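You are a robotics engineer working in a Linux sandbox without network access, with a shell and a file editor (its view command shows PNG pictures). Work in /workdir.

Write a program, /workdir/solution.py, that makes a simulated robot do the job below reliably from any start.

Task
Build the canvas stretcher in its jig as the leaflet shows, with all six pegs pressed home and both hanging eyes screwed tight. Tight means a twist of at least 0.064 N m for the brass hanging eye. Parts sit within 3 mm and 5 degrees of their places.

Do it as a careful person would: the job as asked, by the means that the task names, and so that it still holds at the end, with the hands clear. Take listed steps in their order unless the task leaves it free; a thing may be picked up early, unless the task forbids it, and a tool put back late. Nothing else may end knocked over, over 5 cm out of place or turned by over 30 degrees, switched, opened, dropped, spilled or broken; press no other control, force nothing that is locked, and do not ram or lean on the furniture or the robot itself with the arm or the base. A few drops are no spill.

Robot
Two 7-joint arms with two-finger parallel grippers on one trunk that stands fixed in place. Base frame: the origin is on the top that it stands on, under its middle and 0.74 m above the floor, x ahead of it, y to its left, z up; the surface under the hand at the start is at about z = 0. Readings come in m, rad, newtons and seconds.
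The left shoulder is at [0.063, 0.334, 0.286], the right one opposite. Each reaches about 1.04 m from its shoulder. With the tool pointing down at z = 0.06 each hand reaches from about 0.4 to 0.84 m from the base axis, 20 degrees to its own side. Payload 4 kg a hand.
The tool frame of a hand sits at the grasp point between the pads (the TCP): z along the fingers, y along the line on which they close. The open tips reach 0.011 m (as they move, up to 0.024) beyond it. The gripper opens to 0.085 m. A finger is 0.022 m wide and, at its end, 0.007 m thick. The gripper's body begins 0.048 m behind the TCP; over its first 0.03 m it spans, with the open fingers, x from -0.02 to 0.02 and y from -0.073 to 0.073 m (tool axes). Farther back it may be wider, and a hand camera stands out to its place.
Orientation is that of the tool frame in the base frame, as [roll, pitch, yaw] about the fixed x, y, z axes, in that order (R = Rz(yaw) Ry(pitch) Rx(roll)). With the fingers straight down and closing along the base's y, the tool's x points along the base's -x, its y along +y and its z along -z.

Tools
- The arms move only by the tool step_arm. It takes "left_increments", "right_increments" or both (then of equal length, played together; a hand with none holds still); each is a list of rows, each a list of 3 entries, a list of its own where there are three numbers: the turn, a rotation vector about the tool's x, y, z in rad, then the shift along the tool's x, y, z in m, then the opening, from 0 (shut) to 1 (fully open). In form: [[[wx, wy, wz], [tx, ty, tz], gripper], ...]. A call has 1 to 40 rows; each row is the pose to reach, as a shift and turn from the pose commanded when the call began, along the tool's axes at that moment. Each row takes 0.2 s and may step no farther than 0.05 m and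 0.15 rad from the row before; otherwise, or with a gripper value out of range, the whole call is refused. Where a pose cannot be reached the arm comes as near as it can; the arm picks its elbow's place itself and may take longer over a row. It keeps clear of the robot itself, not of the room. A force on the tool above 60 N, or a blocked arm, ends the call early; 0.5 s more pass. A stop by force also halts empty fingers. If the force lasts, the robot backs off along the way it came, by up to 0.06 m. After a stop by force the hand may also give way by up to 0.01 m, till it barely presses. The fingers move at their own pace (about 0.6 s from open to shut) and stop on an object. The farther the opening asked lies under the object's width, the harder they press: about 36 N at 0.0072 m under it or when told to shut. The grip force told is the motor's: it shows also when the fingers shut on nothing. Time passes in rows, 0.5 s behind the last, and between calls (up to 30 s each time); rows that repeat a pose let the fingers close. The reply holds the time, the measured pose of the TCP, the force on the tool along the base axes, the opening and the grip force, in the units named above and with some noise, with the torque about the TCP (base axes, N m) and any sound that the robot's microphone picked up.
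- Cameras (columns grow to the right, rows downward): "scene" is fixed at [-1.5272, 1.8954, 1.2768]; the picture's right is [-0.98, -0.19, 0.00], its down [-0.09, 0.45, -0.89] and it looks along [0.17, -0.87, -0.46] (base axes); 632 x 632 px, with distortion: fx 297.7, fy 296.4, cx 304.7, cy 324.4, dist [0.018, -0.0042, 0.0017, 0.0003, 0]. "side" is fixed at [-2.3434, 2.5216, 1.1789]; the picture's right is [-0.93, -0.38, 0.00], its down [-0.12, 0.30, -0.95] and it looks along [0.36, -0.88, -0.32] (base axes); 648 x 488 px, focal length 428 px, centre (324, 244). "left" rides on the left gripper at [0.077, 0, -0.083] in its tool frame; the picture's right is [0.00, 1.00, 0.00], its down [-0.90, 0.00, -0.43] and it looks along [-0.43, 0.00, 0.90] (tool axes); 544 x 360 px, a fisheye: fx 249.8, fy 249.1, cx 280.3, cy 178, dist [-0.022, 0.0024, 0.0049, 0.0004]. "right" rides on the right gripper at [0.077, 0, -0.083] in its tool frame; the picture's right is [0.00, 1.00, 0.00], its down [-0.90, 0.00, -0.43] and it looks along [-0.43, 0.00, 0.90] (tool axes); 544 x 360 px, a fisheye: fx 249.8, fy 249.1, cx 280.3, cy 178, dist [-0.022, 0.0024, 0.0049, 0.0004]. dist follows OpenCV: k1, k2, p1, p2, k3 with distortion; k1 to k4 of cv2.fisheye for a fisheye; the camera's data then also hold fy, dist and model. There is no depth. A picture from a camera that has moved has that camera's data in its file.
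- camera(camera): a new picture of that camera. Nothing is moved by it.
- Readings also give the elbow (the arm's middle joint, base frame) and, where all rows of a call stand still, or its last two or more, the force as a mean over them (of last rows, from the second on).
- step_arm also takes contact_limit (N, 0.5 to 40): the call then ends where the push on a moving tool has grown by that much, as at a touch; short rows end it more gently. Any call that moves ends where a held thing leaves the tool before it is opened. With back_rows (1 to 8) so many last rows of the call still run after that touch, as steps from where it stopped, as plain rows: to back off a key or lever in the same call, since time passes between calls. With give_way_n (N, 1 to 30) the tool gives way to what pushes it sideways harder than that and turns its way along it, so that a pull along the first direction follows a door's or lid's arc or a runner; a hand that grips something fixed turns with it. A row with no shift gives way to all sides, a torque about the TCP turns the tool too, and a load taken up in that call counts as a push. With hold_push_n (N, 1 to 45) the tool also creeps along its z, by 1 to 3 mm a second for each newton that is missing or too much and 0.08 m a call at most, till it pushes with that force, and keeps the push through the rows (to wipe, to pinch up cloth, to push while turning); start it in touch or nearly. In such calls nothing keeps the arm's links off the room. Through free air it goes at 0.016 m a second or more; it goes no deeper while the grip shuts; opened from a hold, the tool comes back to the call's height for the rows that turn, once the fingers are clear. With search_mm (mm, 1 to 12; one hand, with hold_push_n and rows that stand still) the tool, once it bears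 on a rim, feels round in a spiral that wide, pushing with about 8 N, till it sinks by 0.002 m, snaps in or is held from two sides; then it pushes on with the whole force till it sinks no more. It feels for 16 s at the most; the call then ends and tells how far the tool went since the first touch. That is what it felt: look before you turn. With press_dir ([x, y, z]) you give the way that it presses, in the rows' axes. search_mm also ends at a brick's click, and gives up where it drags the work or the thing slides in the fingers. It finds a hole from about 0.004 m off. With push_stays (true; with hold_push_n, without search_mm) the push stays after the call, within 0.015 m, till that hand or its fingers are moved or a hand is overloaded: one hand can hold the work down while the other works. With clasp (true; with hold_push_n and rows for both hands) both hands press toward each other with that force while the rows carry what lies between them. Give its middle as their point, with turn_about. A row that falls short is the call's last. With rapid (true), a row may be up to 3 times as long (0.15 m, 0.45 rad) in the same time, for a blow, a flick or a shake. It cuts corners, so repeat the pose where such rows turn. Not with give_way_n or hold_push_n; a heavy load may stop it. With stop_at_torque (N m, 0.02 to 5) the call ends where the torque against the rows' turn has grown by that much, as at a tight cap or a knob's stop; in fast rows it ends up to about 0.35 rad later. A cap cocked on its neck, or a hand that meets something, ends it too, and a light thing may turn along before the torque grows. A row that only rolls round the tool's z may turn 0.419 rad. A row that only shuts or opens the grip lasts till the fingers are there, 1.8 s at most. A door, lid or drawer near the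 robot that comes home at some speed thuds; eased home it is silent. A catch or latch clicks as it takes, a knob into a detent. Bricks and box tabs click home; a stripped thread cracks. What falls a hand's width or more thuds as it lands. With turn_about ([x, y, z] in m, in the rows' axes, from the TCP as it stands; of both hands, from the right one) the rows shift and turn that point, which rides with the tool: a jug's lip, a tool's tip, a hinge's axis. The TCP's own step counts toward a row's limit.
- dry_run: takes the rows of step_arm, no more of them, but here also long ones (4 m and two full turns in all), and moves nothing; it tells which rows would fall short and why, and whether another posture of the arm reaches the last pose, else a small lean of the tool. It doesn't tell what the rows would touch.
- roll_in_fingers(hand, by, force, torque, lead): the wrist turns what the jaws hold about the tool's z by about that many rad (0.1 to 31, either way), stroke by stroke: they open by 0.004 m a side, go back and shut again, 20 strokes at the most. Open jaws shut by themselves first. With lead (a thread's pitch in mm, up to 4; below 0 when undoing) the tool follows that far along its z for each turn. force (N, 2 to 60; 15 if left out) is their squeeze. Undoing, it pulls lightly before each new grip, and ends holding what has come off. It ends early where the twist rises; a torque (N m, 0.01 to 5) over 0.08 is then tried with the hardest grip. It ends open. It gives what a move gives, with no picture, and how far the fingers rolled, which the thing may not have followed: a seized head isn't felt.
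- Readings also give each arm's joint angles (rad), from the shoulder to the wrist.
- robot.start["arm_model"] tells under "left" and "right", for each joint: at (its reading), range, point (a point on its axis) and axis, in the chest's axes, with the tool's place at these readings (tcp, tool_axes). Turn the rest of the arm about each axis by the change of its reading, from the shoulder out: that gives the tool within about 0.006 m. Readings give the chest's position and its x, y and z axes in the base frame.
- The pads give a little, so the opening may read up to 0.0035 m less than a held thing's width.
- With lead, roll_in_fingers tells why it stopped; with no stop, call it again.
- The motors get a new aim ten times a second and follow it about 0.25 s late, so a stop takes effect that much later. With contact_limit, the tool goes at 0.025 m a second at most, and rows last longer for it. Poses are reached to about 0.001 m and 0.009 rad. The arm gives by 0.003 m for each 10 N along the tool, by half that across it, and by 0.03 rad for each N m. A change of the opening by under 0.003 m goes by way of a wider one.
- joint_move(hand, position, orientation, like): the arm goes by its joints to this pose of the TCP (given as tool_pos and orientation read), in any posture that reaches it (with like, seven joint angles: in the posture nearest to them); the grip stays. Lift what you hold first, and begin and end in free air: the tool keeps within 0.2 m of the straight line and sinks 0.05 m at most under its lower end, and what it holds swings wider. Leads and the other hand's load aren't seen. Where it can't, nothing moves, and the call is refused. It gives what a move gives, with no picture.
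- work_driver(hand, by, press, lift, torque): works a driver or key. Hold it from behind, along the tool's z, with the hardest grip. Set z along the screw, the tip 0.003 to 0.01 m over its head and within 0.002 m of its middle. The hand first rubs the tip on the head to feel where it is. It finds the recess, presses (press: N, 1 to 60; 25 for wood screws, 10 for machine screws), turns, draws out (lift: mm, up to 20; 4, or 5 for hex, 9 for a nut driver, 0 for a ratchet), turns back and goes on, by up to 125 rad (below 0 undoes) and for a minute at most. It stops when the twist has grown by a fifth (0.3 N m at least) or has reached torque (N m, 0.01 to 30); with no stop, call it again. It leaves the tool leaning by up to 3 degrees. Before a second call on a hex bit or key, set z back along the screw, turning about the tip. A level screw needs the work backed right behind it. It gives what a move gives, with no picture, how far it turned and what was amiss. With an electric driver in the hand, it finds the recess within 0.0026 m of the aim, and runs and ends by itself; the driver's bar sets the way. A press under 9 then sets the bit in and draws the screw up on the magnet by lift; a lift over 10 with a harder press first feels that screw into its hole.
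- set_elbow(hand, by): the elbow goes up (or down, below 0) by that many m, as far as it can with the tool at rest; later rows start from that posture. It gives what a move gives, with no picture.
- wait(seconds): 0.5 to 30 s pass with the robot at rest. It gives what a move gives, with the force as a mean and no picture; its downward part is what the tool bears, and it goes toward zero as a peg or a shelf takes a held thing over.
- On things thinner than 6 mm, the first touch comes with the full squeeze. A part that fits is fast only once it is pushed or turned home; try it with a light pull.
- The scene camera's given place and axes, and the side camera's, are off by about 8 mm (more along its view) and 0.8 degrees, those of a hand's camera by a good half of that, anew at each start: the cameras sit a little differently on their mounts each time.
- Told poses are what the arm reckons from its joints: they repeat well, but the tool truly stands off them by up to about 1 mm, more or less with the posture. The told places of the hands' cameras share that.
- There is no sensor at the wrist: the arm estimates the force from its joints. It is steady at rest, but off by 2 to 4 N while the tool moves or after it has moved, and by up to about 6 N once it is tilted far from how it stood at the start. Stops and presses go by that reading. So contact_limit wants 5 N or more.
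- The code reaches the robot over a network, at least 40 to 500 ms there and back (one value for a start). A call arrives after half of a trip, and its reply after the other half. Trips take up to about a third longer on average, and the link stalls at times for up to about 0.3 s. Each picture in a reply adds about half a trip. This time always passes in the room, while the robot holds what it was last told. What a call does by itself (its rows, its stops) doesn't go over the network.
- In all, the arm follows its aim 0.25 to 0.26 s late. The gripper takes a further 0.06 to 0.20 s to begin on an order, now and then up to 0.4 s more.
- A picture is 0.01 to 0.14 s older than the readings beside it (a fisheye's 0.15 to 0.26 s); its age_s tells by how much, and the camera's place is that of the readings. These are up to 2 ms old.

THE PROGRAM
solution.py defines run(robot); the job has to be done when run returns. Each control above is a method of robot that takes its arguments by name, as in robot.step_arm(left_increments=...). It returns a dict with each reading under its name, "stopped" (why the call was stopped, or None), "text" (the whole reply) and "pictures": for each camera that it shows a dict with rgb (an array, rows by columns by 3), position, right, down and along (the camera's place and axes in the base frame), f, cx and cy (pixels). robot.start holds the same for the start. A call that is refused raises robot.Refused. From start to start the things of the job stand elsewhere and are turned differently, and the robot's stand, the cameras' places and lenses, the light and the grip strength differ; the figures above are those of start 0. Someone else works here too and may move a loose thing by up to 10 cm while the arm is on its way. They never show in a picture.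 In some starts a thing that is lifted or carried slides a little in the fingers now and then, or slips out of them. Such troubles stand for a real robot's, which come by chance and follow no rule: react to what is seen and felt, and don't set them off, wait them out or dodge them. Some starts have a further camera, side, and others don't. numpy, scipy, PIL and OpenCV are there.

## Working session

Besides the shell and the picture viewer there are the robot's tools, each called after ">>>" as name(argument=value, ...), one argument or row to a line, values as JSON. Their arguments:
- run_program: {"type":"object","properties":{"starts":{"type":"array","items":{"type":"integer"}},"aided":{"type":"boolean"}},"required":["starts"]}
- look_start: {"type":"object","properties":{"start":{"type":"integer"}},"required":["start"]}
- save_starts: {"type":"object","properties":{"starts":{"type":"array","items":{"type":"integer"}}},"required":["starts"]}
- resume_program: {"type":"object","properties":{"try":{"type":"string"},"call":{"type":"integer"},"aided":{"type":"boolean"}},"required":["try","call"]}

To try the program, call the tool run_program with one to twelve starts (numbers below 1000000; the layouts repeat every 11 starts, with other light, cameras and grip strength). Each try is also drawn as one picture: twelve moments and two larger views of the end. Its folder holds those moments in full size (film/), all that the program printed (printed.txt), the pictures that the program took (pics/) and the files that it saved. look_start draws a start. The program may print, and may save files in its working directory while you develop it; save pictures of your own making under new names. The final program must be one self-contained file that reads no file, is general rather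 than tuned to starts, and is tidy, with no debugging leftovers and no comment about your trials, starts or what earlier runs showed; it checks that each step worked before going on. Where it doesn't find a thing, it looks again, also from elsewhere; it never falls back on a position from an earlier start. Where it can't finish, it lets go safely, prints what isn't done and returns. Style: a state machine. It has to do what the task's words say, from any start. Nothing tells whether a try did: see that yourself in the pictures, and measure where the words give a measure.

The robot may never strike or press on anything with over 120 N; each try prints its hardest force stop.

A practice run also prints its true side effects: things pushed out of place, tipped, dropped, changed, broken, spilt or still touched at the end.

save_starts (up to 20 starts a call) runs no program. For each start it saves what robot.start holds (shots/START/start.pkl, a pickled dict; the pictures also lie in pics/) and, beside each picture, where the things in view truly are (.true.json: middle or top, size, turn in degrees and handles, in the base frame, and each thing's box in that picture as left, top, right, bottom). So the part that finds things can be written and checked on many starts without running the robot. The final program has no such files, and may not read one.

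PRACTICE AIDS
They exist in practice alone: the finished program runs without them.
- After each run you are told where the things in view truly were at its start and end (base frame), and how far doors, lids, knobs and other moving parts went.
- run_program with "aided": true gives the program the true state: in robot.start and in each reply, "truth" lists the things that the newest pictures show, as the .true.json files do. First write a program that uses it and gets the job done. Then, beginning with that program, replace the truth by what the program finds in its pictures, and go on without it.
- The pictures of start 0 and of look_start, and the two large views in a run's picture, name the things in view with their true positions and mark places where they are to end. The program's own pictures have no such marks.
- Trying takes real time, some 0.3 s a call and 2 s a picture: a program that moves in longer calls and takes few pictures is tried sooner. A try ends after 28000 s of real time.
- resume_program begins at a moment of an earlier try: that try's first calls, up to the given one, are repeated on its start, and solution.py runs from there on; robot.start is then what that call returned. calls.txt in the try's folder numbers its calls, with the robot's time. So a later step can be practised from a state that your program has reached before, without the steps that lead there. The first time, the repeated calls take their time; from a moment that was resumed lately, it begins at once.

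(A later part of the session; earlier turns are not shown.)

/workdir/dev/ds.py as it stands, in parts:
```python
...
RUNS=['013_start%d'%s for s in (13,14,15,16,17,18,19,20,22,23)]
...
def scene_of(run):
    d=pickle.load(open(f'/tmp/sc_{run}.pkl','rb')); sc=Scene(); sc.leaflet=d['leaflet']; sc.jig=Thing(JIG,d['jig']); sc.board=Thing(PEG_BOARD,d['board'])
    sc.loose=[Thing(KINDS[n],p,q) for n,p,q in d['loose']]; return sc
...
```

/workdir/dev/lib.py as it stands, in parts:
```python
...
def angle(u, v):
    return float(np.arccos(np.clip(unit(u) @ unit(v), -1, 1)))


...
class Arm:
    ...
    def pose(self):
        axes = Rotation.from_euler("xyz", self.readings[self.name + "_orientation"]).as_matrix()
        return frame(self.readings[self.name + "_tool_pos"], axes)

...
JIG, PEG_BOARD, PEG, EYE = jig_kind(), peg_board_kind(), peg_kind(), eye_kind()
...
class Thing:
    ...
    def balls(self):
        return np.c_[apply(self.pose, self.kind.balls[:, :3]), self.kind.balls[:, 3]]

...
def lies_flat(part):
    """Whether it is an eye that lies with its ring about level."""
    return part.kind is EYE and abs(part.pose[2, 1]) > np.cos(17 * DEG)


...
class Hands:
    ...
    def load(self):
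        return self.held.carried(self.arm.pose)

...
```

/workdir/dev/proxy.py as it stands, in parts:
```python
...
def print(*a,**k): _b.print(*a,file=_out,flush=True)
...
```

```bash
cd /workdir; cat dev/s7_grasps.py dev/s8_hands.py
```

```text
# ------------------------------------------------------------------------------------- grasps

HOVER = 0.05            # how far above a grasp the hand looks at it
ABOVE_SEAT = 0.085      # how far above its seat a bar is looked at
ABOVE_HOLE = 0.022      # how far above the frame a small part's tip is looked at
TOUCH = 0.002           # finger tips may come down on what is under them, so they are checked this much higher
RELEASE = 0.011         # how much wider than a thing the jaws open to let it go
LYING_HEIGHT = {PEG: 0.008, EYE: 0.003}     # of the place where a lying part is gripped
LYING_TILT = 97 * DEG                       # of an eye, which rests on its ring and its collar
LEANS = np.arange(-60, 61, 10) * DEG        # of the tool, about the line on which its jaws close
DOWN = turn(np.pi * Y)


@dataclass(eq=False)
class Grasp:
    thing: Thing
    pose: np.ndarray                # of the tool, as the jaws shut
    width: float                    # between the shut jaws
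    cost: float
    gap: float = FULL_GAP           # between the jaws on their way down
    arm: Arm = None
    posture: np.ndarray = None      # of the arm, hovering above the thing
    seat: Thing = None              # where the thing goes; None if it has to be laid aside first

    @property
    def held(self):
        return self.thing.carried(inverse(self.pose))


def tight(clearance, scale=0.0025):
    """The cost of passing so closely."""
    return np.where(clearance > 0.0004, 1.5 * np.exp(-np.maximum(clearance, 0) / scale) + 3 * (clearance < 0.0012), np.inf)


def bar_grasps(bar):
    """Tool poses across the bar, beside its middle so that the camera sees that, and their costs."""
    bite = min(0.013, bar.centre[2] + BAR_HEIGHT / 2 - 0.0075)
    height = BAR_HEIGHT - bite + tip_reach(bar.kind.width)
    options = grid((-0.05, -0.027, 0.027, 0.05), (0, np.pi))
    poses = np.array([[bar.pose @ level(x, 0, height, yaw) @ DOWN] for x, yaw in options])
    camera_side = np.sign(options[:, :1] * np.cos(options[:, 1:]))
    return poses, 20 * np.abs(options[:, :1]) - 0.1 * camera_side


def pad_grasps(contacts, jaw_axes, width, needed=1):
    """Tool poses (attitudes by places on the pads) whose pads close on so many of the contacts, and their costs."""
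    attitudes = np.array([along(contacts.mean(0), jaws[2] * jaws - Z, jaws) @ turn(lean * Y)
                          for jaws in jaw_axes for lean in LEANS]).reshape(-1, 4, 4)
    pads = grid(np.arange(-0.012, 0.0121, 0.0015), (0.007, 0.004, 0.002, 0, -0.002))
    poses = attitudes[:, None] @ np.array([frame((x, 0, bite - tip_reach(width))) for x, bite in pads])
    on_pads = (contacts - poses[..., None, :3, 3]) @ poses[..., :3, :3]
    margins = np.minimum(FINGER_HALF_WIDTH - np.abs(on_pads[..., 0]), tip_reach(width) - on_pads[..., 2])
    costs = 1.5 * (1 - np.clip(margins, 0, 0.006).mean(-1) / 0.006) + 0.6 * (1 + poses[..., 2, 2]) + 1.5 * np.abs(poses[..., 2, 1])
    return poses, np.where((margins > 0.0019).sum(-1) >= needed, costs, np.inf)


def lies_flat(part):
    """Whether it is an eye that lies with its ring about level."""
    return part.kind is EYE and abs(part.pose[2, 1]) > np.cos(17 * DEG)


def cross_grasps(part, direct):
    """Grasps on a peg's head or across an eye's ring; direct ones leave the shank free to go in."""
    kind, axis = part.kind, part.pose[:3, 2]
    if kind is PEG:
        normal, first, spread = axis, unit(np.cross(axis, Z + 1e-6 * X)), (-0.004, 0, 0.004)
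    else:
        normal, first, spread = Z if lies_flat(part) else part.pose[:3, 1], part.pose[:3, 0], (0,)
    jaw_axes = [apply(turn(spin * normal), first) for spin in np.arange(0, 360, 15) * DEG]
    poses, costs = pad_grasps(apply(part.pose, np.outer(np.add(kind.hold, spread), Z)),
                              [jaws for jaws in jaw_axes if abs(jaws[2]) < 0.5 and abs(jaws @ axis) < 0.75], kind.width)
    corners = grid((-FINGER_HALF_WIDTH, FINGER_HALF_WIDTH), (-kind.width, kind.width), [tip_reach(kind.width)], [1])
    on_part = inverse(part.pose) @ poses
    corners = on_part[..., :3, :] @ corners.T
    slant = np.arccos(np.clip(-on_part[..., 2, 2], -1, 1))
    if direct and lies_flat(part):      # the pads get enough of a flat ring only from straight above
        costs += np.where((poses[..., 2, 2] < -0.99) & (poses[..., :3, 0] @ axis > 0.98), 0, np.inf)
    elif direct:
        costs += np.where((corners[..., 2, :].min(-1) > SET_IN[kind] + 0.0005) & (slant < 80 * DEG), slant ** 2, np.inf)
    else:
        overhang = (unit(on_part[..., None, :2, 2]) @ corners[..., :2, :]).max((-2, -1)) - LYING_HEIGHT[kind]
        costs += np.where(np.abs(slant - np.pi / 2) < 65 * DEG, (slant - np.pi / 2) ** 2 + 200 * np.maximum(overhang, 0), np.inf)
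    return poses, costs + 1.5 * np.abs(poses[..., :3, 1] @ axis)


def lengthwise_grasps(part):
    """Grasps on both ends of a lying part."""
    axis, length = part.pose[:3, 2], part.kind.size[2]
    contacts = apply(part.pose, np.outer((0.002, part.kind.hold), Z))
    contacts[:, 2] = part.centre[2] - abs(axis[2]) * length / 2 + 0.001
    jaw_axes = [compass(heading(axis) + yaw * DEG) for yaw in (0, 180, -12, 12, 168, 192) if abs(axis[2]) < 0.3]
    poses, costs = pad_grasps(contacts, jaw_axes, length, needed=2)
    off_middle = ((part.centre - poses[..., :3, 3]) * poses[..., :3, 1]).sum(-1)
    poses[..., :3, 3] += off_middle[..., None] * poses[..., :3, 1]
    return poses, costs + 2 * np.abs(poses[..., :3, 0] @ axis)


def resting(part):
    """The part as it has to stand or lie on something flat, and a box for what it rests on."""
    _, normal, axis = part.pose[:3, :3].T
    if abs(axis[2]) > np.cos(12 * DEG):
        axis = np.sign(axis[2]) * Z
    elif lies_flat(part):
        axis, normal = compass(heading(axis)) + np.cos(LYING_TILT) * Z, Z
    part = Thing(part.kind, along(part.centre, axis, normal) @ frame(-part.kind.size[2] / 2 * Z), part.quality)
    lowest = (part.balls @ [0, 0, 1, -1]).min()
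    part = Thing(part.kind, raised(part.pose, max(0, -lowest)), part.quality)
    return part, slab(frame(part.centre * [1, 1, 0]), (-0.05, 0.05), (-0.05, 0.05), (-0.01, max(0, lowest - 0.001)))


def load_of(held):
    """A few balls that stand for the held thing."""
    if held.kind in SHANK:
        return np.c_[apply(held.pose, np.outer((0.005, 0.014, held.kind.hold), Z)), (0.005, 0.006, held.kind.width / 2)]
    return held.balls


def seat_goals(scene, held, seat):
    """Tool poses that put the held thing at its seat (a small part with its tip on the hole), and
    their costs: the camera should have the frame in view."""
    place = scene.place(seat).pose
    if held.kind not in SHANK:
        return np.array([place @ turn(yaw * Z) @ inverse(held.pose) for yaw in (0, np.pi)]), np.zeros(2)
    goals = np.array([place @ level(0, 0, SHANK[held.kind], yaw) @ inverse(held.pose) for yaw in np.arange(0, 360, 20) * DEG])
    inward = unit((scene.jig.pose - place)[:2, 3])
    return goals, 0.4 * (held.kind is PEG) * (1 - unit(goals[:, :2, 0]) @ inward)


def release_poses(held, width):
    """Tool poses that bring the held small part down on the origin till it or a finger touches,
    and their costs: how far it has yet to fall."""
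    tools, falls = [], []
    for lean in LEANS:
        tool = turn(lean * Y) @ DOWN
        part = held.carried(tool)
        under = (part.balls @ [0, 0, 1, -1]).min()
        lowest = min(under, apply(tool, finger_points(width))[:, 2].min())
        stands = held.kind is PEG and part.pose[2, 2] > np.cos(6 * DEG)
        tools.append(moved(tool, -np.r_[part.centre[:2], lowest]))
        falls.append(under - lowest if stands else part.centre[2] - lowest - LYING_HEIGHT[held.kind])
    return np.array(tools), 300 * np.array(falls) + 0.5 * np.abs(LEANS)


def aside_goals(scene, arm, held, width, start):
    """Tool poses that lay the held small part on a free spot of the bench near the start, and their costs."""
    spots = floor_points((0.2, -0.6), (0.66, 0.5), 0, 0.03).reshape(-1, 3)
    room = np.min([box.distance(spots) for box in scene.boxes() + scene.leaflet_cover()], 0)
    reach = np.linalg.norm(spots - arm.chain.foot, axis=1)
    ways = np.linalg.norm(spots - start, axis=1) + 8 * np.maximum(0.09 - room, 0) + 2 * np.abs(reach - 0.47)
    tools, falls = release_poses(held, width)
    leans = {*np.argsort(falls)[:2], np.abs(LEANS).argmin()}
    spot, lean, yaws = np.int32(grid(np.argsort(ways)[:4], leans, range(0, 360, 45))).T
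    goals = np.array([level(*at, yaw * DEG) for at, yaw in zip(spots[spot], yaws)]) @ tools[lean]
    head_outward = ((goals @ held.pose)[:, :3, 2] * unit(spots[spot] - arm.chain.foot)).sum(1)
    return goals, ways[spot] + falls[lean] + 2 * (held.kind is PEG) * (1 + head_outward)


def carry_goals(scene, planner, held, width, seat, start):
    """Where the tool may take the held thing, at its seat or else at a free spot: the poses above
    it, their costs, and the lowest poses there."""
    if seat:
        goals, costs = seat_goals(scene, held, seat)
        hover, lowest = ABOVE_HOLE if held.kind in SHANK else ABOVE_SEAT, raised(goals, -SET_IN.get(held.kind, 0))
    else:
        goals, costs = aside_goals(scene, planner.arm, held, width, start)
        hover, lowest = HOVER, goals
    costs = costs + tight(planner.hand_clearance(raised(lowest, TOUCH), (width, width + RELEASE)), 0.004)
    fitting = np.isfinite(costs)
    return raised(goals[fitting], hover), costs[fitting], lowest[fitting]


def in_line(held):
    """The held eye, turned about the line between the pads till it points along the fingers."""
    return Thing(EYE, along(apply(held.pose, EYE.hold * Z), -Z, X) @ frame(-EYE.hold * Z))


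def righting_paths(jig_pose, held):
    """Paths of the tool that turn an eye, gripped lying, in line with the fingers: its tip rests on
    a side of the brace while its ring is brought over the tip, then the hand comes upright."""
    tilt, ring = 50 * DEG, apply(held.pose, EYE.hold * Z)
    lean = angle(held.pose[:3, 2], -Z) - tilt
    stages = [(0.005, 0.03, tilt, lean), (0.005, 0, tilt, lean), (0, 0, tilt, lean), (0, 0, tilt * 2 / 3, lean),
              (0, 0, tilt / 3, lean), (0, 0, 0, lean), (0, 0, 0, lean / 2), (0, 0, 0, 0), (0.005, 0, 0, 0), (0.005, 0.03, 0, 0)]
    path = np.array([frame((-back, 0, up)) @ turn(-tilt * Y) @ frame(EYE.hold * Z) @ turn((tilt + lean) * Y) @ DOWN @ frame(-ring)
                     for back, up, tilt, lean in stages])
    return np.array([jig_pose @ level(x, side * (BRACE.width / 2 + 0.0018), FRAME_TOP - 0.008, -side * np.pi / 2) @ path
                     for side in (-1, 1) for x in (0, -0.04, 0.04)])


def righting_way(scene, planner, held):
    """Which of the righting paths is the best, its first pose and the posture there; or None."""
    paths = righting_paths(scene.jig.pose, held)
    postures, costs = planner.postures(paths[:, 0], paths[:, -2])
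    costs += [tight(planner.hand_clearance(path, [EYE.width]).min()) for path in paths]
    best = costs.argmin()
    return (best, paths[best, 0], postures[best]) if np.isfinite(costs[best]) else None


def fitting_grasps(planner, thing, poses, costs, width, spares):
    """For each attitude, the cheapest of its grasps that the hand has room for and the arm can reach."""
    fits, usable = np.full((len(spares), *costs.shape), np.inf), np.isfinite(costs)
    for fit, spare in zip(fits, spares if usable.any() else ()):
        room = planner.hand_clearance(raised(poses[usable], TOUCH), (width, width + spare))
        fit[usable] = costs[usable] + tight(room) + tight(spare / 2)
    grasps = []
    for attitude in np.flatnonzero(np.isfinite(fits).any((0, 2))):
        spare, pad = np.unravel_index(fits[:, attitude].argmin(), fits[:, attitude].shape)
        grasps.append(Grasp(thing, poses[attitude, pad], width, fits[spare, attitude, pad], width + spares[spare], planner.arm))
    if grasps:
        tools = np.array([grasp.pose for grasp in grasps])
        for grasp, posture, cost in zip(grasps, *planner.postures(raised(tools, HOVER), tools, count=6)):
            grasp.posture, grasp.cost = posture, grasp.cost + cost
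    return [grasp for grasp in grasps if np.isfinite(grasp.cost)]


def plan_grasp(scene, arm, other, thing, direct, failed=()):
    """The best grasp with which this arm can bring the thing to a seat (direct) or lay it aside, or
    None. It keeps away from the tool poses of grasps that failed."""
    kind, boxes = thing.kind, scene.boxes(thing)
    if kind in SHANK:
        thing, floor = resting(thing)
        planner = Planner(arm, other, boxes + [floor], kind.width + 0.014)
        grasps = fitting_grasps(planner, thing, *cross_grasps(thing, direct), kind.width, (0.014, 0.008))
        if not direct:
            grasps += fitting_grasps(planner, thing, *lengthwise_grasps(thing), kind.size[2], (0.012, 0.007))
    else:
        planner = Planner(arm, other, boxes, kind.width + 0.02)
        grasps = fitting_grasps(planner, thing, *bar_grasps(thing), kind.width, (0.02, 0.013, 0.009, 0.006))
    for grasp, pose in itertools.product(grasps, failed):
        grasp.cost += 2 * np.exp(-distance(grasp.pose, pose) / 0.03 - swing_between(grasp.pose, pose) / 0.4)
    complete = []
    for grasp in sorted(grasps, key=lambda grasp: grasp.cost)[:12]:
        carrying = Planner(arm, other, boxes, grasp.width, load_of(grasp.held))
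        righted = direct and lies_flat(thing)
        if righted and not righting_way(scene, carrying, grasp.held):
            continue
        held = in_line(grasp.held) if righted else grasp.held
        for seat in scene.free_seats(kind) if direct else [None]:
            hovers, costs, ends = carry_goals(scene, carrying, held, grasp.width, seat, thing.centre)
            cost = np.min(costs + carrying.postures(hovers, ends, grasp.posture, count=6)[1], initial=np.inf)
            if np.isfinite(cost):
                grasp.seat, grasp.cost = seat, grasp.cost + cost
                complete.append(grasp)
                break
        if len(complete) == 4:
            break
    return min(complete, key=lambda grasp: grasp.cost, default=None)


# ------------------------------------------------------------------------------------- looking and carrying

# Views that cover the bench: x and y of the spot looked at, then yaw and slant in degrees.
SURVEY = {"left": [(0.33, -0.06, 0, 20), (0.45, 0.25, -20, 15), (0.40, 0.36, -80, 25), (0.24, 0.28, -120, 10),
                   (0.24, 0.10, -60, -15), (0.30, 0.22, 30, 0)],
          "right": [(0.45, -0.48, 0, 25), (0.58, -0.45, 0, 10), (0.52, -0.28, 20, 15), (0.33, -0.10, 70, 20),
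                    (0.20, -0.30, 120, 15), (0.17, -0.48, 60, -15), (0.32, -0.45, -40, -5)]}
PARKING = {"left": (0.25, 0.55, 0.2), "right": (0.25, -0.62, 0.2)}
FULL_TURN = np.arange(-180, 180, 30) * DEG
CLEAR_HEIGHT = 0.11     # above this, the hand is clear of all that lies on the bench


def views_about(target, reach, yaws, slant):
    """Tool poses that look at the target about these ways, and the cost of straying from them."""
    options = grid(yaws, np.arange(-40, 41, 20) * DEG, np.array([0, -15, 15, -30]) * DEG)
    poses = np.array([viewpoint(target, reach, yaw + aside, slant + steeper) for yaw, aside, steeper in options])
    return poses, np.abs(options[:, 1:]) @ [1.5, 2]


def close_views(part, boxes, earlier):
    """Tool poses for a close look at the part, and their costs: it must be in plain sight, and seen
    from another side than in the earlier views."""
    poses = np.array([viewpoint(part.centre, 0.19, yaw, slant)
                      for yaw, slant in grid(FULL_TURN, np.array([-25, -10, 10, 25, 35]) * DEG)])
    eyes, tops = (poses @ MOUNT)[:, :3, 3], part.balls[::4, :3] + 0.002 * Z
    costs = np.array([4 * np.any([box.hides(eye, tops) for box in boxes], 0).mean() for eye in eyes])
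    for view in earlier:
        costs += [5 * max(0, 50 * DEG - angle(eye - part.centre, view.eye - part.centre)) for eye in eyes]
    return poses, costs


class Hands:
    """Both arms at the bench: one works while the other is parked."""

    def __init__(self, robot, scene):
        readings = dict(robot.start)
        self.scene = scene
        self.arm, self.other = (Arm(robot, name, readings) for name in ("left", "right"))
        self.held = None        # what the working hand holds, in the tool's axes

    def nearest(self, point):
        return sorted((self.arm, self.other), key=lambda arm: np.linalg.norm(arm.chain.foot - point))

    def use(self, arm):
        if arm is not self.arm:
            self.park()
            self.arm, self.other = self.other, self.arm

    def park(self):
        self.reach(np.array([level(*PARKING[self.arm.name], yaw) @ DOWN for yaw in FULL_TURN]))

    def planner(self):
        return Planner(self.arm, self.other, self.scene.boxes(), self.arm.gap, self.held and load_of(self.held))

    def reach(self, poses, costs=0.0, ends=None):
        """Travels to the cheapest of the tool poses from which the arm can go straight on to its end
        pose. Returns its index."""
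        planner = self.planner()
        for _ in range(3):
            postures, efforts = planner.postures(poses, ends, count=6)
            if not np.isfinite(efforts).any():
                break
            best = np.argmin(efforts + costs)
            with contextlib.suppress(NoWay):
                self.arm.travel(planner, postures[best], poses[best])
                return best
        raise NoWay(f"the {self.arm.name} arm cannot get there")

    def view_of(self, arm, reply):
        other = self.other if arm is self.arm else self.arm
        return View(reply["pictures"][arm.name], arm, np.r_[arm.chain.column, other.chain.body(other.posture)])

    def snap(self):
        self.arm.call("wait", seconds=0.5)
        return self.view_of(self.arm, self.arm.call("camera", camera=self.arm.name))

    def look(self, poses, costs):
        self.reach(poses, costs)
        return self.snap()

    def survey(self, views, stray):
        """Adds the working hand's views of its side of the bench, each off the usual one by stray()."""
        arm = self.arm
        arm.set_gap(FULL_GAP)
        for spot in SURVEY[arm.name]:
            if views and self.scene.leaflet is None:
                self.scene.note_leaflet(views)
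            x, y, yaw, slant = spot + stray()
            with contextlib.suppress(NoWay):
                views.append(self.look(*views_about(np.array([x, y, 0]), 0.3, [yaw * DEG], slant * DEG)))
        if not arm.camera_fix.any():
            fix = calibrate([view for view in views if view.arm is arm], arm.camera_fix)
            if fix is None:
                raise Surprise(f"the {arm.name} camera shows too little to be calibrated")
            arm.camera_fix = fix

    def carry(self, width, seat):
        """Takes the held thing above its seat, or above a free spot. Returns the tool pose that sets it down."""
        hovers, costs, ends = carry_goals(self.scene, self.planner(), self.held, width, seat, self.arm.pose[:3, 3])
        return ends[self.reach(hovers, costs, ends)]

    def grips(self, width):
        return abs(self.arm.gap - width) < 0.004

    @property
    def load(self):
        return self.held.carried(self.arm.pose)

    def regard(self):
        """A view in which it has been seen how the held thing now sits in the fingers."""
        kind, view = self.held.kind, self.snap()
        if not self.grips(kind.width):
            raise Trouble(f"the {kind.name} has slipped in the fingers")
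        if kind in SHANK:
            grip = inverse(self.held.pose) @ frame(apply(self.held.pose, kind.hold * Z))
            skew = 12 if kind is EYE else 1.5
            stiffness = springs((2.5, 2.5, 2.5), (skew, 10, skew), grip)
            fits = [fit_part([view], kind, self.load.pose @ grip @ turn(pivot * DEG * Y) @ inverse(grip), stiffness)
                    for pivot in (0, -20, 20)]
            fits[0].quality += 0.03
            fit = fit_part([view], kind, best_of(fits, -1).pose, stiffness)
        else:
            fit = fit_thing([view], kind, self.load.pose, springs((8, 1.5, 1.5), (0.5, 4, 1), inverse(self.held.pose)), 0.2)
        if fit.quality > 0.45:
            self.held = fit.carried(inverse(self.arm.pose))
        return view

    def let_go(self, gap):
        """Opens the jaws and rises. Returns the thing as it was left."""
        thing, self.held = self.load, None
        self.arm.set_gap(gap)
        self.arm.rise(HOVER)
        return thing

    def straight_down(self):
        """The tool's pose as it is, but with the finger tips at the bench."""
        return raised(self.arm.aim, tip_reach(0) - self.arm.aim[2, 3])

    def get_clear(self):
        height = self.arm.aim[2, 3]
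        if height < 2 * CLEAR_HEIGHT:
            self.arm.rise(max(CLEAR_HEIGHT - height, 0.02))
```

```bash
cd /workdir; cat dev/probe.py dev/ds.py dev/build.py dev/show dev/py dev/proxy.py
```

```text
# ---- development instrumentation (not part of the final program)
_NAMES={'peg':'wooden peg','eye':'brass hanging eye','long bar':'long stretcher bar','short bar':'short stretcher bar','brace':'narrow cross brace','jig':'stretcher jig','peg board':'peg board'}
_T=[]; _JOB=[]
def _d(t):
    if t is None: return 'None'
    c=t.centre; s='%s q%.2f %s yaw%.1f tilt%.1f'%(t.kind.name,t.quality,(c*1e3).round(1),np.degrees(heading(t.pose[:3,0])),np.degrees(angle(t.pose[:3,2],Z)))
    U=[u for u in _T if u['name']==_NAMES[t.kind.name] and 'yaw' in u]
    if U:
        u=min(U,key=lambda u:np.linalg.norm(c-u['centre'])); s+=' | err %s true yaw %d tilt %d'%(((c-u['centre'])*1e3).round(1),u['yaw'],u['tilt'])
    return s
def _wrap(owner,name,after=None,before=None):
    f=owner[name] if isinstance(owner,dict) else getattr(owner,name)
    def g(*a,**k):
        if before: before(*a,**k)
        r=f(*a,**k)
        if after: after(r,*a,**k)
        return r
    g.__name__=name
    if isinstance(owner,dict): owner[name]=g
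    else: setattr(owner,name,g)
def _state(name):
    def b(self):
        _JOB[:]=[self]; print('==',name,'t',self.hands.arm.readings['time_s'],'call',self.hands.arm.robot._n,self.hands.arm.name,'seat',SEATS.index(self.seat) if self.seat else None)
    _wrap(Job,name,before=b)
for _n in 'survey examine plan pick right_eye lay_bar check_bar insert press screw set_down recover finish give_up'.split(): _state(_n)
_loud=[False]
def _fit(r,*a,**k):
    if _loud[0]: print('    fit',_d(r),'moved',((r.centre-Thing(r.kind,a[2]).centre)*1e3).round(1))
_wrap(globals(),'fit_thing',_fit); _wrap(globals(),'fit_part',_fit)
def _noisy(owner,name):
    f=getattr(owner,name)
    def g(*a,**k):
        old=_loud[0]; _loud[0]=not _quiet[0]
        if _loud[0]: print('   ',name)
        try: return f(*a,**k)
        finally: _loud[0]=old
    setattr(owner,name,g)
_quiet=[False]
for _o,_n in ((Scene,'follow'),(Scene,'hole_in'),(Scene,'seen_again'),(Scene,'bar_in'),(Scene,'part_in'),(Hands,'regard')): _noisy(_o,_n)
_read=Scene.read
def _read2(self,views):
    _quiet[0]=True
    try: _read(self,views)
    finally: _quiet[0]=False
    _T[:]=[u for T in _ALL[-len(views):] for u in T]
    for t in [self.jig,self.board]+self.loose+self.hints: print('    seen',_d(t))
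    print('    filled',[SEATS.index(s) for s in self.filled],'done',[SEATS.index(s) for s in self.done])
Scene.read=_read2
_ALL=[]
_wrap(Job,'examine',lambda r,self: print('    examined',_d(self.thing)))
def _g(r,self):
    g=self.grasp; hp=apply(g.held.pose,g.thing.kind.hold*Z)
    print('    grasp cost %.1f lean %d gap %d width %d pad %.1f,%.1f seat %s'%(g.cost,np.degrees(angle(g.pose[:3,2],-Z)),g.gap*1e3,g.width*1e3,hp[0]*1e3,(tip_reach(g.width)-hp[2])*1e3,g.seat and SEATS.index(g.seat)))
_wrap(Job,'plan',_g)
_wrap(Arm,'touch_down',lambda r,self,goal,*a: print('    touch_down ends %.1f above, off %s'%(r*1e3,((self.pose-goal)[:2,3]*1e3).round(1))))
_wrap(Job,'note',before=lambda self,t: (_TROUBLES.append('%d:%s'%(self.hands.arm.robot._n,str(t)[:50])),print('!! TROUBLE',t)))
_TROUBLES=[]
import pickle as _pk, os as _os
_KINDS={k.name:k for k in (LONG_BAR,SHORT_BAR,BRACE,PEG,EYE,JIG,PEG_BOARD)}
_STATES={}
def _dump(job):
    sc=job.scene; t=lambda th: th and (th.kind.name,th.pose.copy(),th.quality)
    _STATES[job.hands.arm.robot._n]=dict(leaflet=sc.leaflet,jig=t(sc.jig),board=t(sc.board),loose=[t(x) for x in sc.loose],hints=[t(x) for x in sc.hints],
        filled={SEATS.index(s):None if th is s else t(th) for s,th in sc.filled.items()},done=[SEATS.index(s) for s in sc.done],outdated=job.outdated,
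        fix={a.name:(a.camera_fix,a.cast,a.opening,a.aim) for a in (job.hands.arm,job.hands.other)},active=job.hands.arm.name,turned=[job.turned[h] for h in HOLES],start=_START[0])
    _pk.dump(_STATES,open('states.pkl','wb'))
def _restore(job,d):
    sc=job.scene; t=lambda x: x and Thing(_KINDS[x[0]],x[1],x[2]); h=job.hands
    sc.leaflet=d['leaflet']; sc.jig=t(d['jig']); sc.board=t(d['board']); sc.loose=[t(x) for x in d['loose']]; sc.hints=[t(x) for x in d['hints']]
    sc.filled={SEATS[i]:t(x) or SEATS[i] for i,x in d['filled'].items()}; sc.done={SEATS[i] for i in d['done']}; job.outdated=d['outdated']
    if h.arm.name!=d['active']: h.arm,h.other=h.other,h.arm
    for a in (h.arm,h.other):
        a.camera_fix,a.cast,o,aim=d['fix'][a.name]
        if o is not None: a.opening,a.aim=o,aim
    job.turned=dict(zip(HOLES,d['turned'])); job.first_views=[]
_wrap(Job,'choose',before=_dump)
_START=[None]
def run(robot):
    d=None
    if 'RESUME' in globals():
        d=_pk.load(open('/workdir/runs/%s/states.pkl'%RESUME[0],'rb'))[RESUME[1]]
        robot.start={**d['start'],**{a:b for a,b in robot.start.items() if a!='pictures'}}; robot._log[0]=('start',{},dict(robot.start)); robot._n=RESUME[1]
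    _START[0]={**robot.start,'pictures':{a:b for a,b in robot.start['pictures'].items() if a in('left','right')}}
    job=Job(robot)
    if d:
        _restore(job,d); first=[job.survey]
        def once():
            del job.survey; return job.choose
        job.survey=once
        if 'experiment' in globals(): return experiment(job)
    job.run()
import sys; sys.path.insert(0,'/workdir/dev')
import subprocess; subprocess.run(['python3','/workdir/dev/build.py','lib'])
from lib import *
import pickle,glob,time,os
class FR:
    def __init__(s,start): s.start=start
def blockers_of(arms,h):
    o=arms['left' if h=='right' else 'right']; return np.r_[arms[h].chain.column,o.chain.body(o.posture)]
def load(run,cal=True):
    """returns views (list, each with .hand,.truth), arms"""
    L=pickle.load(open(f'/workdir/runs/{run}/log.pkl','rb')); st=L[0][2]; rd=dict(st)
    arms={h:Arm(FR(st),h,rd) for h in('left','right')}; V=[]
    cache=f'/tmp/fix_{run}.pkl'
    if cal and os.path.exists(cache):
        for h,f in pickle.load(open(cache,'rb')).items(): arms[h].camera_fix=f
    for n,k,r in L:
        if n=='camera': rd.update(r['state'])
        if n in('start','camera'):
            for h in('left','right'):
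                if h in r['pictures']:
                    v=View(r['pictures'][h],arms[h],blockers_of(arms,h)); v.hand=h; v.truth=r.get('truth'); v.start=n=='start'; V.append(v)
    return V,arms
RUNS=['013_start%d'%s for s in (13,14,15,16,17,18,19,20,22,23)]
def tile(ims,cols,path='/tmp/m.png',scale=1):
    ims=[np.uint8(np.clip(i*255,0,255)) if i.dtype!=np.uint8 else i for i in ims]
    ims=[np.dstack([i]*3) if i.ndim==2 else i for i in ims]
    if scale!=1: ims=[cv2.resize(i,None,fx=scale,fy=scale,interpolation=cv2.INTER_AREA if scale<1 else cv2.INTER_NEAREST) for i in ims]
    h=max(i.shape[0] for i in ims)+2; w=max(i.shape[1] for i in ims)+2
    W=np.zeros((h*((len(ims)+cols-1)//cols),w*cols,3),np.uint8)
    for k,i in enumerate(ims): W[k//cols*h:k//cols*h+i.shape[0],k%cols*w:k%cols*w+i.shape[1]]=i
    cv2.imwrite(path,W[...,::-1])
def truths(V):
    T=[]
    for v in V:
        for t in v.truth or []:
            if 'yaw' in t and not any(t['name']==u['name'] and np.linalg.norm(np.subtract(t['centre'],u['centre']))<0.02 for u in T): T.append(t)
    return T
def err(thing,T,name):
    c=thing.centre; t=min([t for t in T if name in t['name']],key=lambda t:np.linalg.norm(c-t['centre']))
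    dy=(np.degrees(heading(thing.pose[:3,0]))-t['yaw']+45)%90-45
    return '%s q%.2f d%s yaw%.1f tilt%.1f/%d'%(thing.kind.name,thing.quality,((c-t['centre'])*1e3).round(1),dy,np.degrees(angle(thing.pose[:3,2],Z)),t['tilt'])
def draw(v,things,scale=1):
    im=cv2.resize(v.rgb,None,fx=scale,fy=scale,interpolation=cv2.INTER_CUBIC)
    for t in things:
        P=t.kind.outline[:,:3] if t.kind.outline is not None else t.kind.balls[:,:3]
        for u in (v.project(apply(t.pose,P))+0.5)*scale-0.5: cv2.circle(im,np.int32(u*16),8,(255,0,255) if t.kind.outline is not None else (0,0,255),-1,shift=4)
    return im
KINDS={k.name:k for k in (LONG_BAR,SHORT_BAR,BRACE,PEG,EYE)}
def scene_of(run):
    d=pickle.load(open(f'/tmp/sc_{run}.pkl','rb')); sc=Scene(); sc.leaflet=d['leaflet']; sc.jig=Thing(JIG,d['jig']); sc.board=Thing(PEG_BOARD,d['board'])
    sc.loose=[Thing(KINDS[n],p,q) for n,p,q in d['loose']]; return sc
def arms_of(run):
    st=pickle.load(open(f'/workdir/runs/{run}/log.pkl','rb'))[0][2]; rd=dict(st); return {h:Arm(FR(st),h,rd) for h in('left','right')}
def pics(run):
    """raw pictures in order with truth"""
    L=pickle.load(open(f'/workdir/runs/{run}/log.pkl','rb'))
    return [list(r['pictures'].values())[0]['rgb'] for n,k,r in L if n=='camera']
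def calibrated(run):
    """views (index = pic number) with the cameras calibrated as in the job"""
    cache=f'/tmp/fix_{run}.pkl'
    if not os.path.exists(cache):
        V,arms=load(run); F={}
        for h,n in (('left',7),('right',8)): F[h]=calibrate([v for v in V if v.hand==h][:n],np.zeros(6))
        pickle.dump(F,open(cache,'wb'))
    V,arms=load(run); return V[2:],arms
def state_scene(run,call):
    S=pickle.load(open(f'/workdir/runs/{run}/states.pkl','rb')); d=S[call]; K={**KINDS,'jig':JIG,'peg board':PEG_BOARD}
    sc=Scene(); t=lambda x: x and Thing(K[x[0]],x[1],x[2])
    sc.leaflet=d['leaflet']; sc.jig=t(d['jig']); sc.board=t(d['board']); sc.loose=[t(x) for x in d['loose']]; sc.hints=[t(x) for x in d['hints']]
    sc.filled={SEATS[i]:t(x) or SEATS[i] for i,x in d['filled'].items()}; sc.done={SEATS[i] for i in d['done']}
    return sc
def arms_at(run,call):
    L=pickle.load(open(f'/workdir/runs/{run}/log.pkl','rb')); st=L[0][2]; rd=dict(st)
    for n,k,r in L[1:call+1]: rd.update(r.get('state',r))
    return {h:Arm(FR(st),h,rd) for h in('left','right')}
#!/usr/bin/env python3
"""build.py [final | experiment.py]"""
import sys,glob
src=''.join(open(f).read() for f in sorted(glob.glob('/workdir/dev/s[0-9]_*.py')))
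open('/workdir/dev/lib.py','w').write(src)
if len(sys.argv)>1 and sys.argv[1]=='lib': sys.exit()
if len(sys.argv)>1 and sys.argv[1]=='final': src=src.rstrip()+'\n'
else:
    for f in sys.argv[1:]: src+='\n'+open(f).read()
    src+='\n'+open('/workdir/dev/proxy.py').read()
compile(src,'solution.py','exec')
open('/workdir/solution.py','w').write(src)
#!/bin/bash
# show RUN [from_line_regex] : compact log
sed -e 's/ M \[[^]]*\]//' -e "s/{'contact_limit': 6}/CL/" runs/$1/out.txt | cut -c1-200
#!/bin/bash
export OMP_NUM_THREADS=1 OPENBLAS_NUM_THREADS=1; rm -f /tmp/m.png; PYTHONPATH=/workdir/dev:$PYTHONPATH exec python3 "$@"
# ---- development harness (not part of the final program)
import pickle as _pickle, time as _time, traceback as _tb, builtins as _b
_out=open('out.txt','w'); _t0=_time.time()
def print(*a,**k): _b.print(*a,file=_out,flush=True)
class _Proxy:
    def __init__(s,r):
        s._r=r; s.start=r.start; s.Refused=r.Refused; s._log=[('start',{},dict(r.start))]; s._n=0; s._st=dict(r.start)
    def __getattr__(s,name):
        def f(**k):
            s._n+=1
            try: r=getattr(s._r,name)(**k)
            except s.Refused as e:
                print('  #%d'%s._n,name,'REFUSED',e,str(k)[:400]); raise
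            rr=dict(r)
            if name=='camera' and '_T' in globals(): _T[:]=r.get('truth') or []; _ALL.append(list(_T))
            if 'left_tool_pos' in r: s._st={a:b for a,b in r.items() if a not in('pictures','text','truth')}
            else: rr['state']=s._st
            s._log.append((name,k,rr))
            h=k.get('hand') or k.get('camera') or ('left' if 'left_increments' in k else 'right' if 'right_increments' in k else getattr(s,'_h','right'))
            s._h=h
            opts={a:round(b,3) if isinstance(b,float) else b for a,b in k.items() if a not in('hand','left_increments','right_increments','like','position','orientation')}
            if name=='wait': pass
            elif 'left_tool_pos' in r:
                print('  #%d'%s._n,name,h[0],opts or '','t',r['time_s'],r[h+'_tool_pos'],'F',r[h+'_ft_force'],'M',r[h+'_moment'],'gap',r[h+'_finger_gap'],r[h+'_grip_force'])
            else: print('  #%d'%s._n,name,h[0],'pic %d'%(sum(n=='camera' for n,_,_ in s._log)-1) if name=='camera' else '')
            known=('time_s','left_','right_','chest','left joints allow','right joints allow','taken','every row')
            for l in r['text'].split('\n'):
                if not l.startswith(known): print('     >>',l[:230])
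            return r
        return f
_run=run
def run(robot):
    p=_Proxy(robot)
    try: _run(p)
    except Exception:
        print(_tb.format_exc()); _b.print(_tb.format_exc()[-600:])
    finally:
        if '_JOB' in globals() and _JOB: _b.print('done %d/13 t=%d'%(len(_JOB[0].scene.done),p._st['time_s']),'; '.join(_TROUBLES)[:400])
        for n,k,r in p._log:
            if n=='start': r['pictures']={a:b for a,b in r['pictures'].items() if a in('left','right')}
        _pickle.dump(p._log,open('log.pkl','wb')); print('real time',round(_time.time()-_t0),'cpu',round(_time.process_time()))
```

```bash
cd /workdir; ls shots | head -30 | tr '\n' ' '; echo; cat > /tmp/l.py <<'E'
import json,glob,numpy as np
for s in range(11):
    T=[]
    for f in glob.glob(f'/workdir/shots/{s}/pics/*.true.json'):
        d=json.load(open(f)); d=d if isinstance(d,list) else d.get('things',d)
        for t in d:
            if 'yaw' in t and not any(t['name']==u['name'] and np.linalg.norm(np.subtract(t['centre'],u['centre']))<0.003 for u in T): T.append(t)
    print(s,'EYE',[(int(t['centre'][2]*1e3),t['tilt']) for t in T if 'eye' in t['name']],'PEG',[(int(t['centre'][2]*1e3),t['tilt']) for t in T if 'peg' in t['name'] and 'board' not in t['name']],'BAR',[(int(t['centre'][2]*1e3),t['tilt']) for t in T if 'bar' in t['name'] or 'brace' in t['name']])
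E
python3 /tmp/l.py
```

```text
0 1 10 11 12 2 3 4 5 6 7 8 9 
0 EYE [(4, 97), (4, 97)] PEG [(14, 0), (14, 0), (14, 0), (14, 0), (8, 90), (14, 0)] BAR [(15, 0), (9, 0), (15, 0), (15, 0), (15, 0)]
1 EYE [(8, 105), (6, 76)] PEG [(14, 0), (24, 1), (14, 0), (14, 0), (14, 0), (14, 0)] BAR [(15, 0), (15, 0), (15, 0), (15, 0), (15, 0)]
2 EYE [(28, 5), (5, 86)] PEG [(7, 77), (20, 0), (14, 0), (14, 0), (14, 0), (14, 0)] BAR [(9, 0), (15, 0), (15, 0), (15, 0), (15, 0)]
3 EYE [(5, 85), (6, 75)] PEG [(14, 0), (14, 0), (14, 0), (20, 0), (14, 0), (20, 0)] BAR [(12, 3), (15, 0), (15, 0), (15, 0), (15, 0)]
4 EYE [(4, 97), (6, 94)] PEG [(14, 0), (14, 0), (14, 0), (14, 0), (14, 0), (20, 0)] BAR [(15, 0), (15, 0), (15, 0), (15, 0), (15, 0)]
5 EYE [(8, 90), (10, 97)] PEG [(14, 0), (23, 10), (8, 90), (14, 0), (14, 0), (20, 0)] BAR [(14, 3), (15, 0), (15, 0), (15, 0), (15, 0)]
6 EYE [(9, 113), (4, 97)] PEG [(14, 0), (14, 0), (14, 0), (14, 180), (14, 0), (8, 90)] BAR [(12, 3), (15, 0), (15, 0), (15, 0), (15, 0), (3, 0)]
7 EYE [(10, 97), (4, 97)] PEG [(14, 0), (14, 0), (14, 0), (8, 90), (14, 0), (14, 0)] BAR [(15, 0), (15, 0), (15, 0), (15, 0), (15, 0)]
8 EYE [(4, 97), (4, 97)] PEG [(14, 0), (20, 0), (14, 180), (14, 0), (10, 99), (14, 0)] BAR [(15, 0), (15, 0), (15, 0), (15, 0), (15, 0)]
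9 EYE [(4, 97), (5, 87)] PEG [(14, 0), (14, 180), (14, 0), (14, 0), (14, 0), (14, 0)] BAR [(13, 2), (15, 0), (15, 0), (15, 0), (15, 0)]
10 EYE [(4, 97), (4, 97)] PEG [(14, 0), (23, 10), (8, 90), (14, 0), (14, 0), (14, 0)] BAR [(14, 4), (15, 0), (15, 0), (15, 0), (15, 0)]
```

```bash
cd /workdir; dev/show 020_start25 | grep -E "^==|!!|grasp|examined" | tail -75 | cut -c1-150 | head -50
```

```text
== screw t 1402.4 call 739 right seat 11
!! TROUBLE no hand gets at the eye in its hole
== recover t 1411.3 call 743 left seat 11
== screw t 1412.3 call 744 left seat 11
!! TROUBLE no hand gets at the eye in its hole
== recover t 1413.6 call 745 right seat 11
== screw t 1414.6 call 746 right seat 11
!! TROUBLE no hand gets at the eye in its hole
== recover t 1415.8 call 747 left seat 11
== screw t 1416.8 call 748 left seat 11
!! TROUBLE no hand gets at the eye in its hole
== recover t 1418.1 call 749 right seat 11
== screw t 1419.1 call 750 right seat 11
!! TROUBLE no hand gets at the eye in its hole
== recover t 1420.3 call 751 left seat 11
== screw t 1421.3 call 752 left seat 11
!! TROUBLE no hand gets at the eye in its hole
== recover t 1422.6 call 753 right seat 11
== screw t 1423.6 call 754 right seat 11
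!! TROUBLE no hand gets at the eye in its hole
== recover t 1424.8 call 755 left seat 11
== screw t 1425.8 call 756 left seat 11
!! TROUBLE no hand gets at the eye in its hole
== recover t 1427.0 call 757 right seat 11
== screw t 1428.0 call 758 right seat 11
!! TROUBLE no hand gets at the eye in its hole
== recover t 1429.2 call 759 left seat 11
== screw t 1430.2 call 760 left seat 11
!! TROUBLE no hand gets at the eye in its hole
== recover t 1431.5 call 761 right seat 11
== screw t 1432.5 call 762 right seat 11
!! TROUBLE no hand gets at the eye in its hole
== recover t 1433.7 call 763 left seat 11
== screw t 1434.7 call 764 left seat 11
!! TROUBLE no hand gets at the eye in its hole
== recover t 1436.0 call 765 right seat 11
== screw t 1437.0 call 766 right seat 11
!! TROUBLE no hand gets at the eye in its hole
== recover t 1438.2 call 767 left seat 11
== screw t 1439.2 call 768 left seat 11
!! TROUBLE no hand gets at the eye in its hole
== recover t 1440.5 call 769 right seat 11
== screw t 1441.5 call 770 right seat 11
!! TROUBLE no hand gets at the eye in its hole
== recover t 1442.7 call 771 left seat 11
== screw t 1443.7 call 772 left seat 11
!! TROUBLE no hand gets at the eye in its hole
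== recover t 1445.0 call 773 right seat 11
== screw t 1446.0 call 774 right seat 11
!! TROUBLE no hand gets at the eye in its hole
```

```bash
cd /workdir; cat > /tmp/e.py <<'E'
from ds import *
for run in RUNS+['013_start21']:
    try: sc=scene_of(run)
    except Exception as e: print(run,e); continue
    for t in sc.loose:
        if t.kind is EYE:
            print(run,int(run[9:])%11,(t.centre*1e3).round(0),'q%.2f'%t.quality,'tilt %.0f'%np.degrees(angle(t.pose[:3,2],Z)),'roll %.0f'%np.degrees(np.arcsin(t.pose[2,0])),'normal off %.0f'%np.degrees(np.arccos(abs(t.pose[2,1]))),lies_flat(t), 'lowest %.1f'%((t.balls@[0,0,1,-1]).min()*1e3))
E
dev/py /tmp/e.py; dev/show 020_start25 | grep -E "^==|!!|grasp|examined" | grep -B1 -A12 "examined eye" | head -40 | cut -c1-150
```

```text
013_start13 2 [ 307. -475.   29.] q0.91 tilt 5 roll 1 normal off 86 False lowest 9.6
013_start13 2 [ 480. -251.    7.] q0.89 tilt 88 roll 23 normal off 23 False lowest 1.7
013_start14 3 [ 490. -498.    7.] q0.92 tilt 71 roll 0 normal off 19 False lowest -0.6
013_start14 3 [ 216. -480.    4.] q0.92 tilt 89 roll 27 normal off 27 False lowest -2.0
013_start15 4 [ 521. -473.    4.] q0.93 tilt 100 roll 2 normal off 10 True lowest -1.0
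013_start15 4 [ 454. -519.    6.] q0.90 tilt 93 roll -22 normal off 22 False lowest 0.0
013_start16 5 [ 175. -263.    8.] q0.85 tilt 89 roll -5 normal off 5 True lowest 2.8
013_start16 5 [ 422. -311.   11.] q0.81 tilt 101 roll 2 normal off 11 True lowest 5.9
013_start17 6 [ 518. -142.    4.] q0.92 tilt 99 roll -1 normal off 9 True lowest -0.1
013_start17 6 [ 221. -508.    6.] q0.81 tilt 115 roll 9 normal off 27 False lowest -3.6
013_start18 7 [ 457. -391.   11.] q0.80 tilt 95 roll -2 normal off 5 True lowest 6.5
013_start18 7 [ 236. -540.    5.] q0.84 tilt 95 roll -8 normal off 9 True lowest 0.1
013_start19 8 [ 136. -335.    5.] q0.93 tilt 101 roll -4 normal off 11 True lowest -0.1
013_start19 8 [ 123. -464.    5.] q0.93 tilt 101 roll 5 normal off 12 True lowest -0.1
013_start20 9 [ 203. -316.    4.] q0.91 tilt 97 roll 3 normal off 8 True lowest -0.6
013_start20 9 [ 311. -518.    5.] q0.91 tilt 84 roll -23 normal off 24 False lowest -0.2
013_start22 0 [ 478. -406.    5.] q0.86 tilt 99 roll -0 normal off 9 True lowest 0.5
013_start22 0 [ 158. -251.    3.] q0.88 tilt 94 roll -6 normal off 7 True lowest -2.1
013_start23 1 [ 483. -514.    8.] q0.93 tilt 109 roll 18 normal off 27 False lowest -0.6
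013_start23 1 [ 489. -283.    6.] q0.83 tilt 75 roll -13 normal off 20 False lowest -0.6
013_start21 [Errno 2] No such file or directory: '/tmp/sc_013_start21.pkl'
== examine t 1245.5 call 617 right seat 12
    examined eye q0.92 [ 489.1 -495.8    6.2] yaw-95.3 tilt72.7 | err [0.1 0.2 0.2] true yaw -95 tilt 75
== plan t 1256.1 call 623 right seat 12
    grasp cost 5.0 lean 20 gap 36 width 22 pad 9.0,2.0 seat 11
== pick t 1256.1 call 623 right seat 11
== insert t 1275.2 call 633 right seat 11
== screw t 1402.4 call 739 right seat 11
!! TROUBLE no hand gets at the eye in its hole
== recover t 1411.3 call 743 left seat 11
== screw t 1412.3 call 744 left seat 11
!! TROUBLE no hand gets at the eye in its hole
== recover t 1413.6 call 745 right seat 11
== screw t 1414.6 call 746 right seat 11
!! TROUBLE no hand gets at the eye in its hole
```

```bash
cd /workdir; ls runs/020_start25 runs/020_start25/film | head -40; ls runs/020_start25/*.png runs/*.png 2>/dev/null; grep -h "jig" runs/020_start*/printed.txt | head
```

```text
runs/020_start25:
calls.txt
film
film.png
log.pkl
out.txt
pics
printed.txt
solution.py
states.pkl

runs/020_start25/film:
00_0s.png
01_44s.png
02_98s.png
03_158s.png
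04_250s.png
05_348s.png
06_490s.png
07_687s.png
08_912s.png
09_1122s.png
10_1312s.png
11_1467s.png
runs/020_start25/film.png
```

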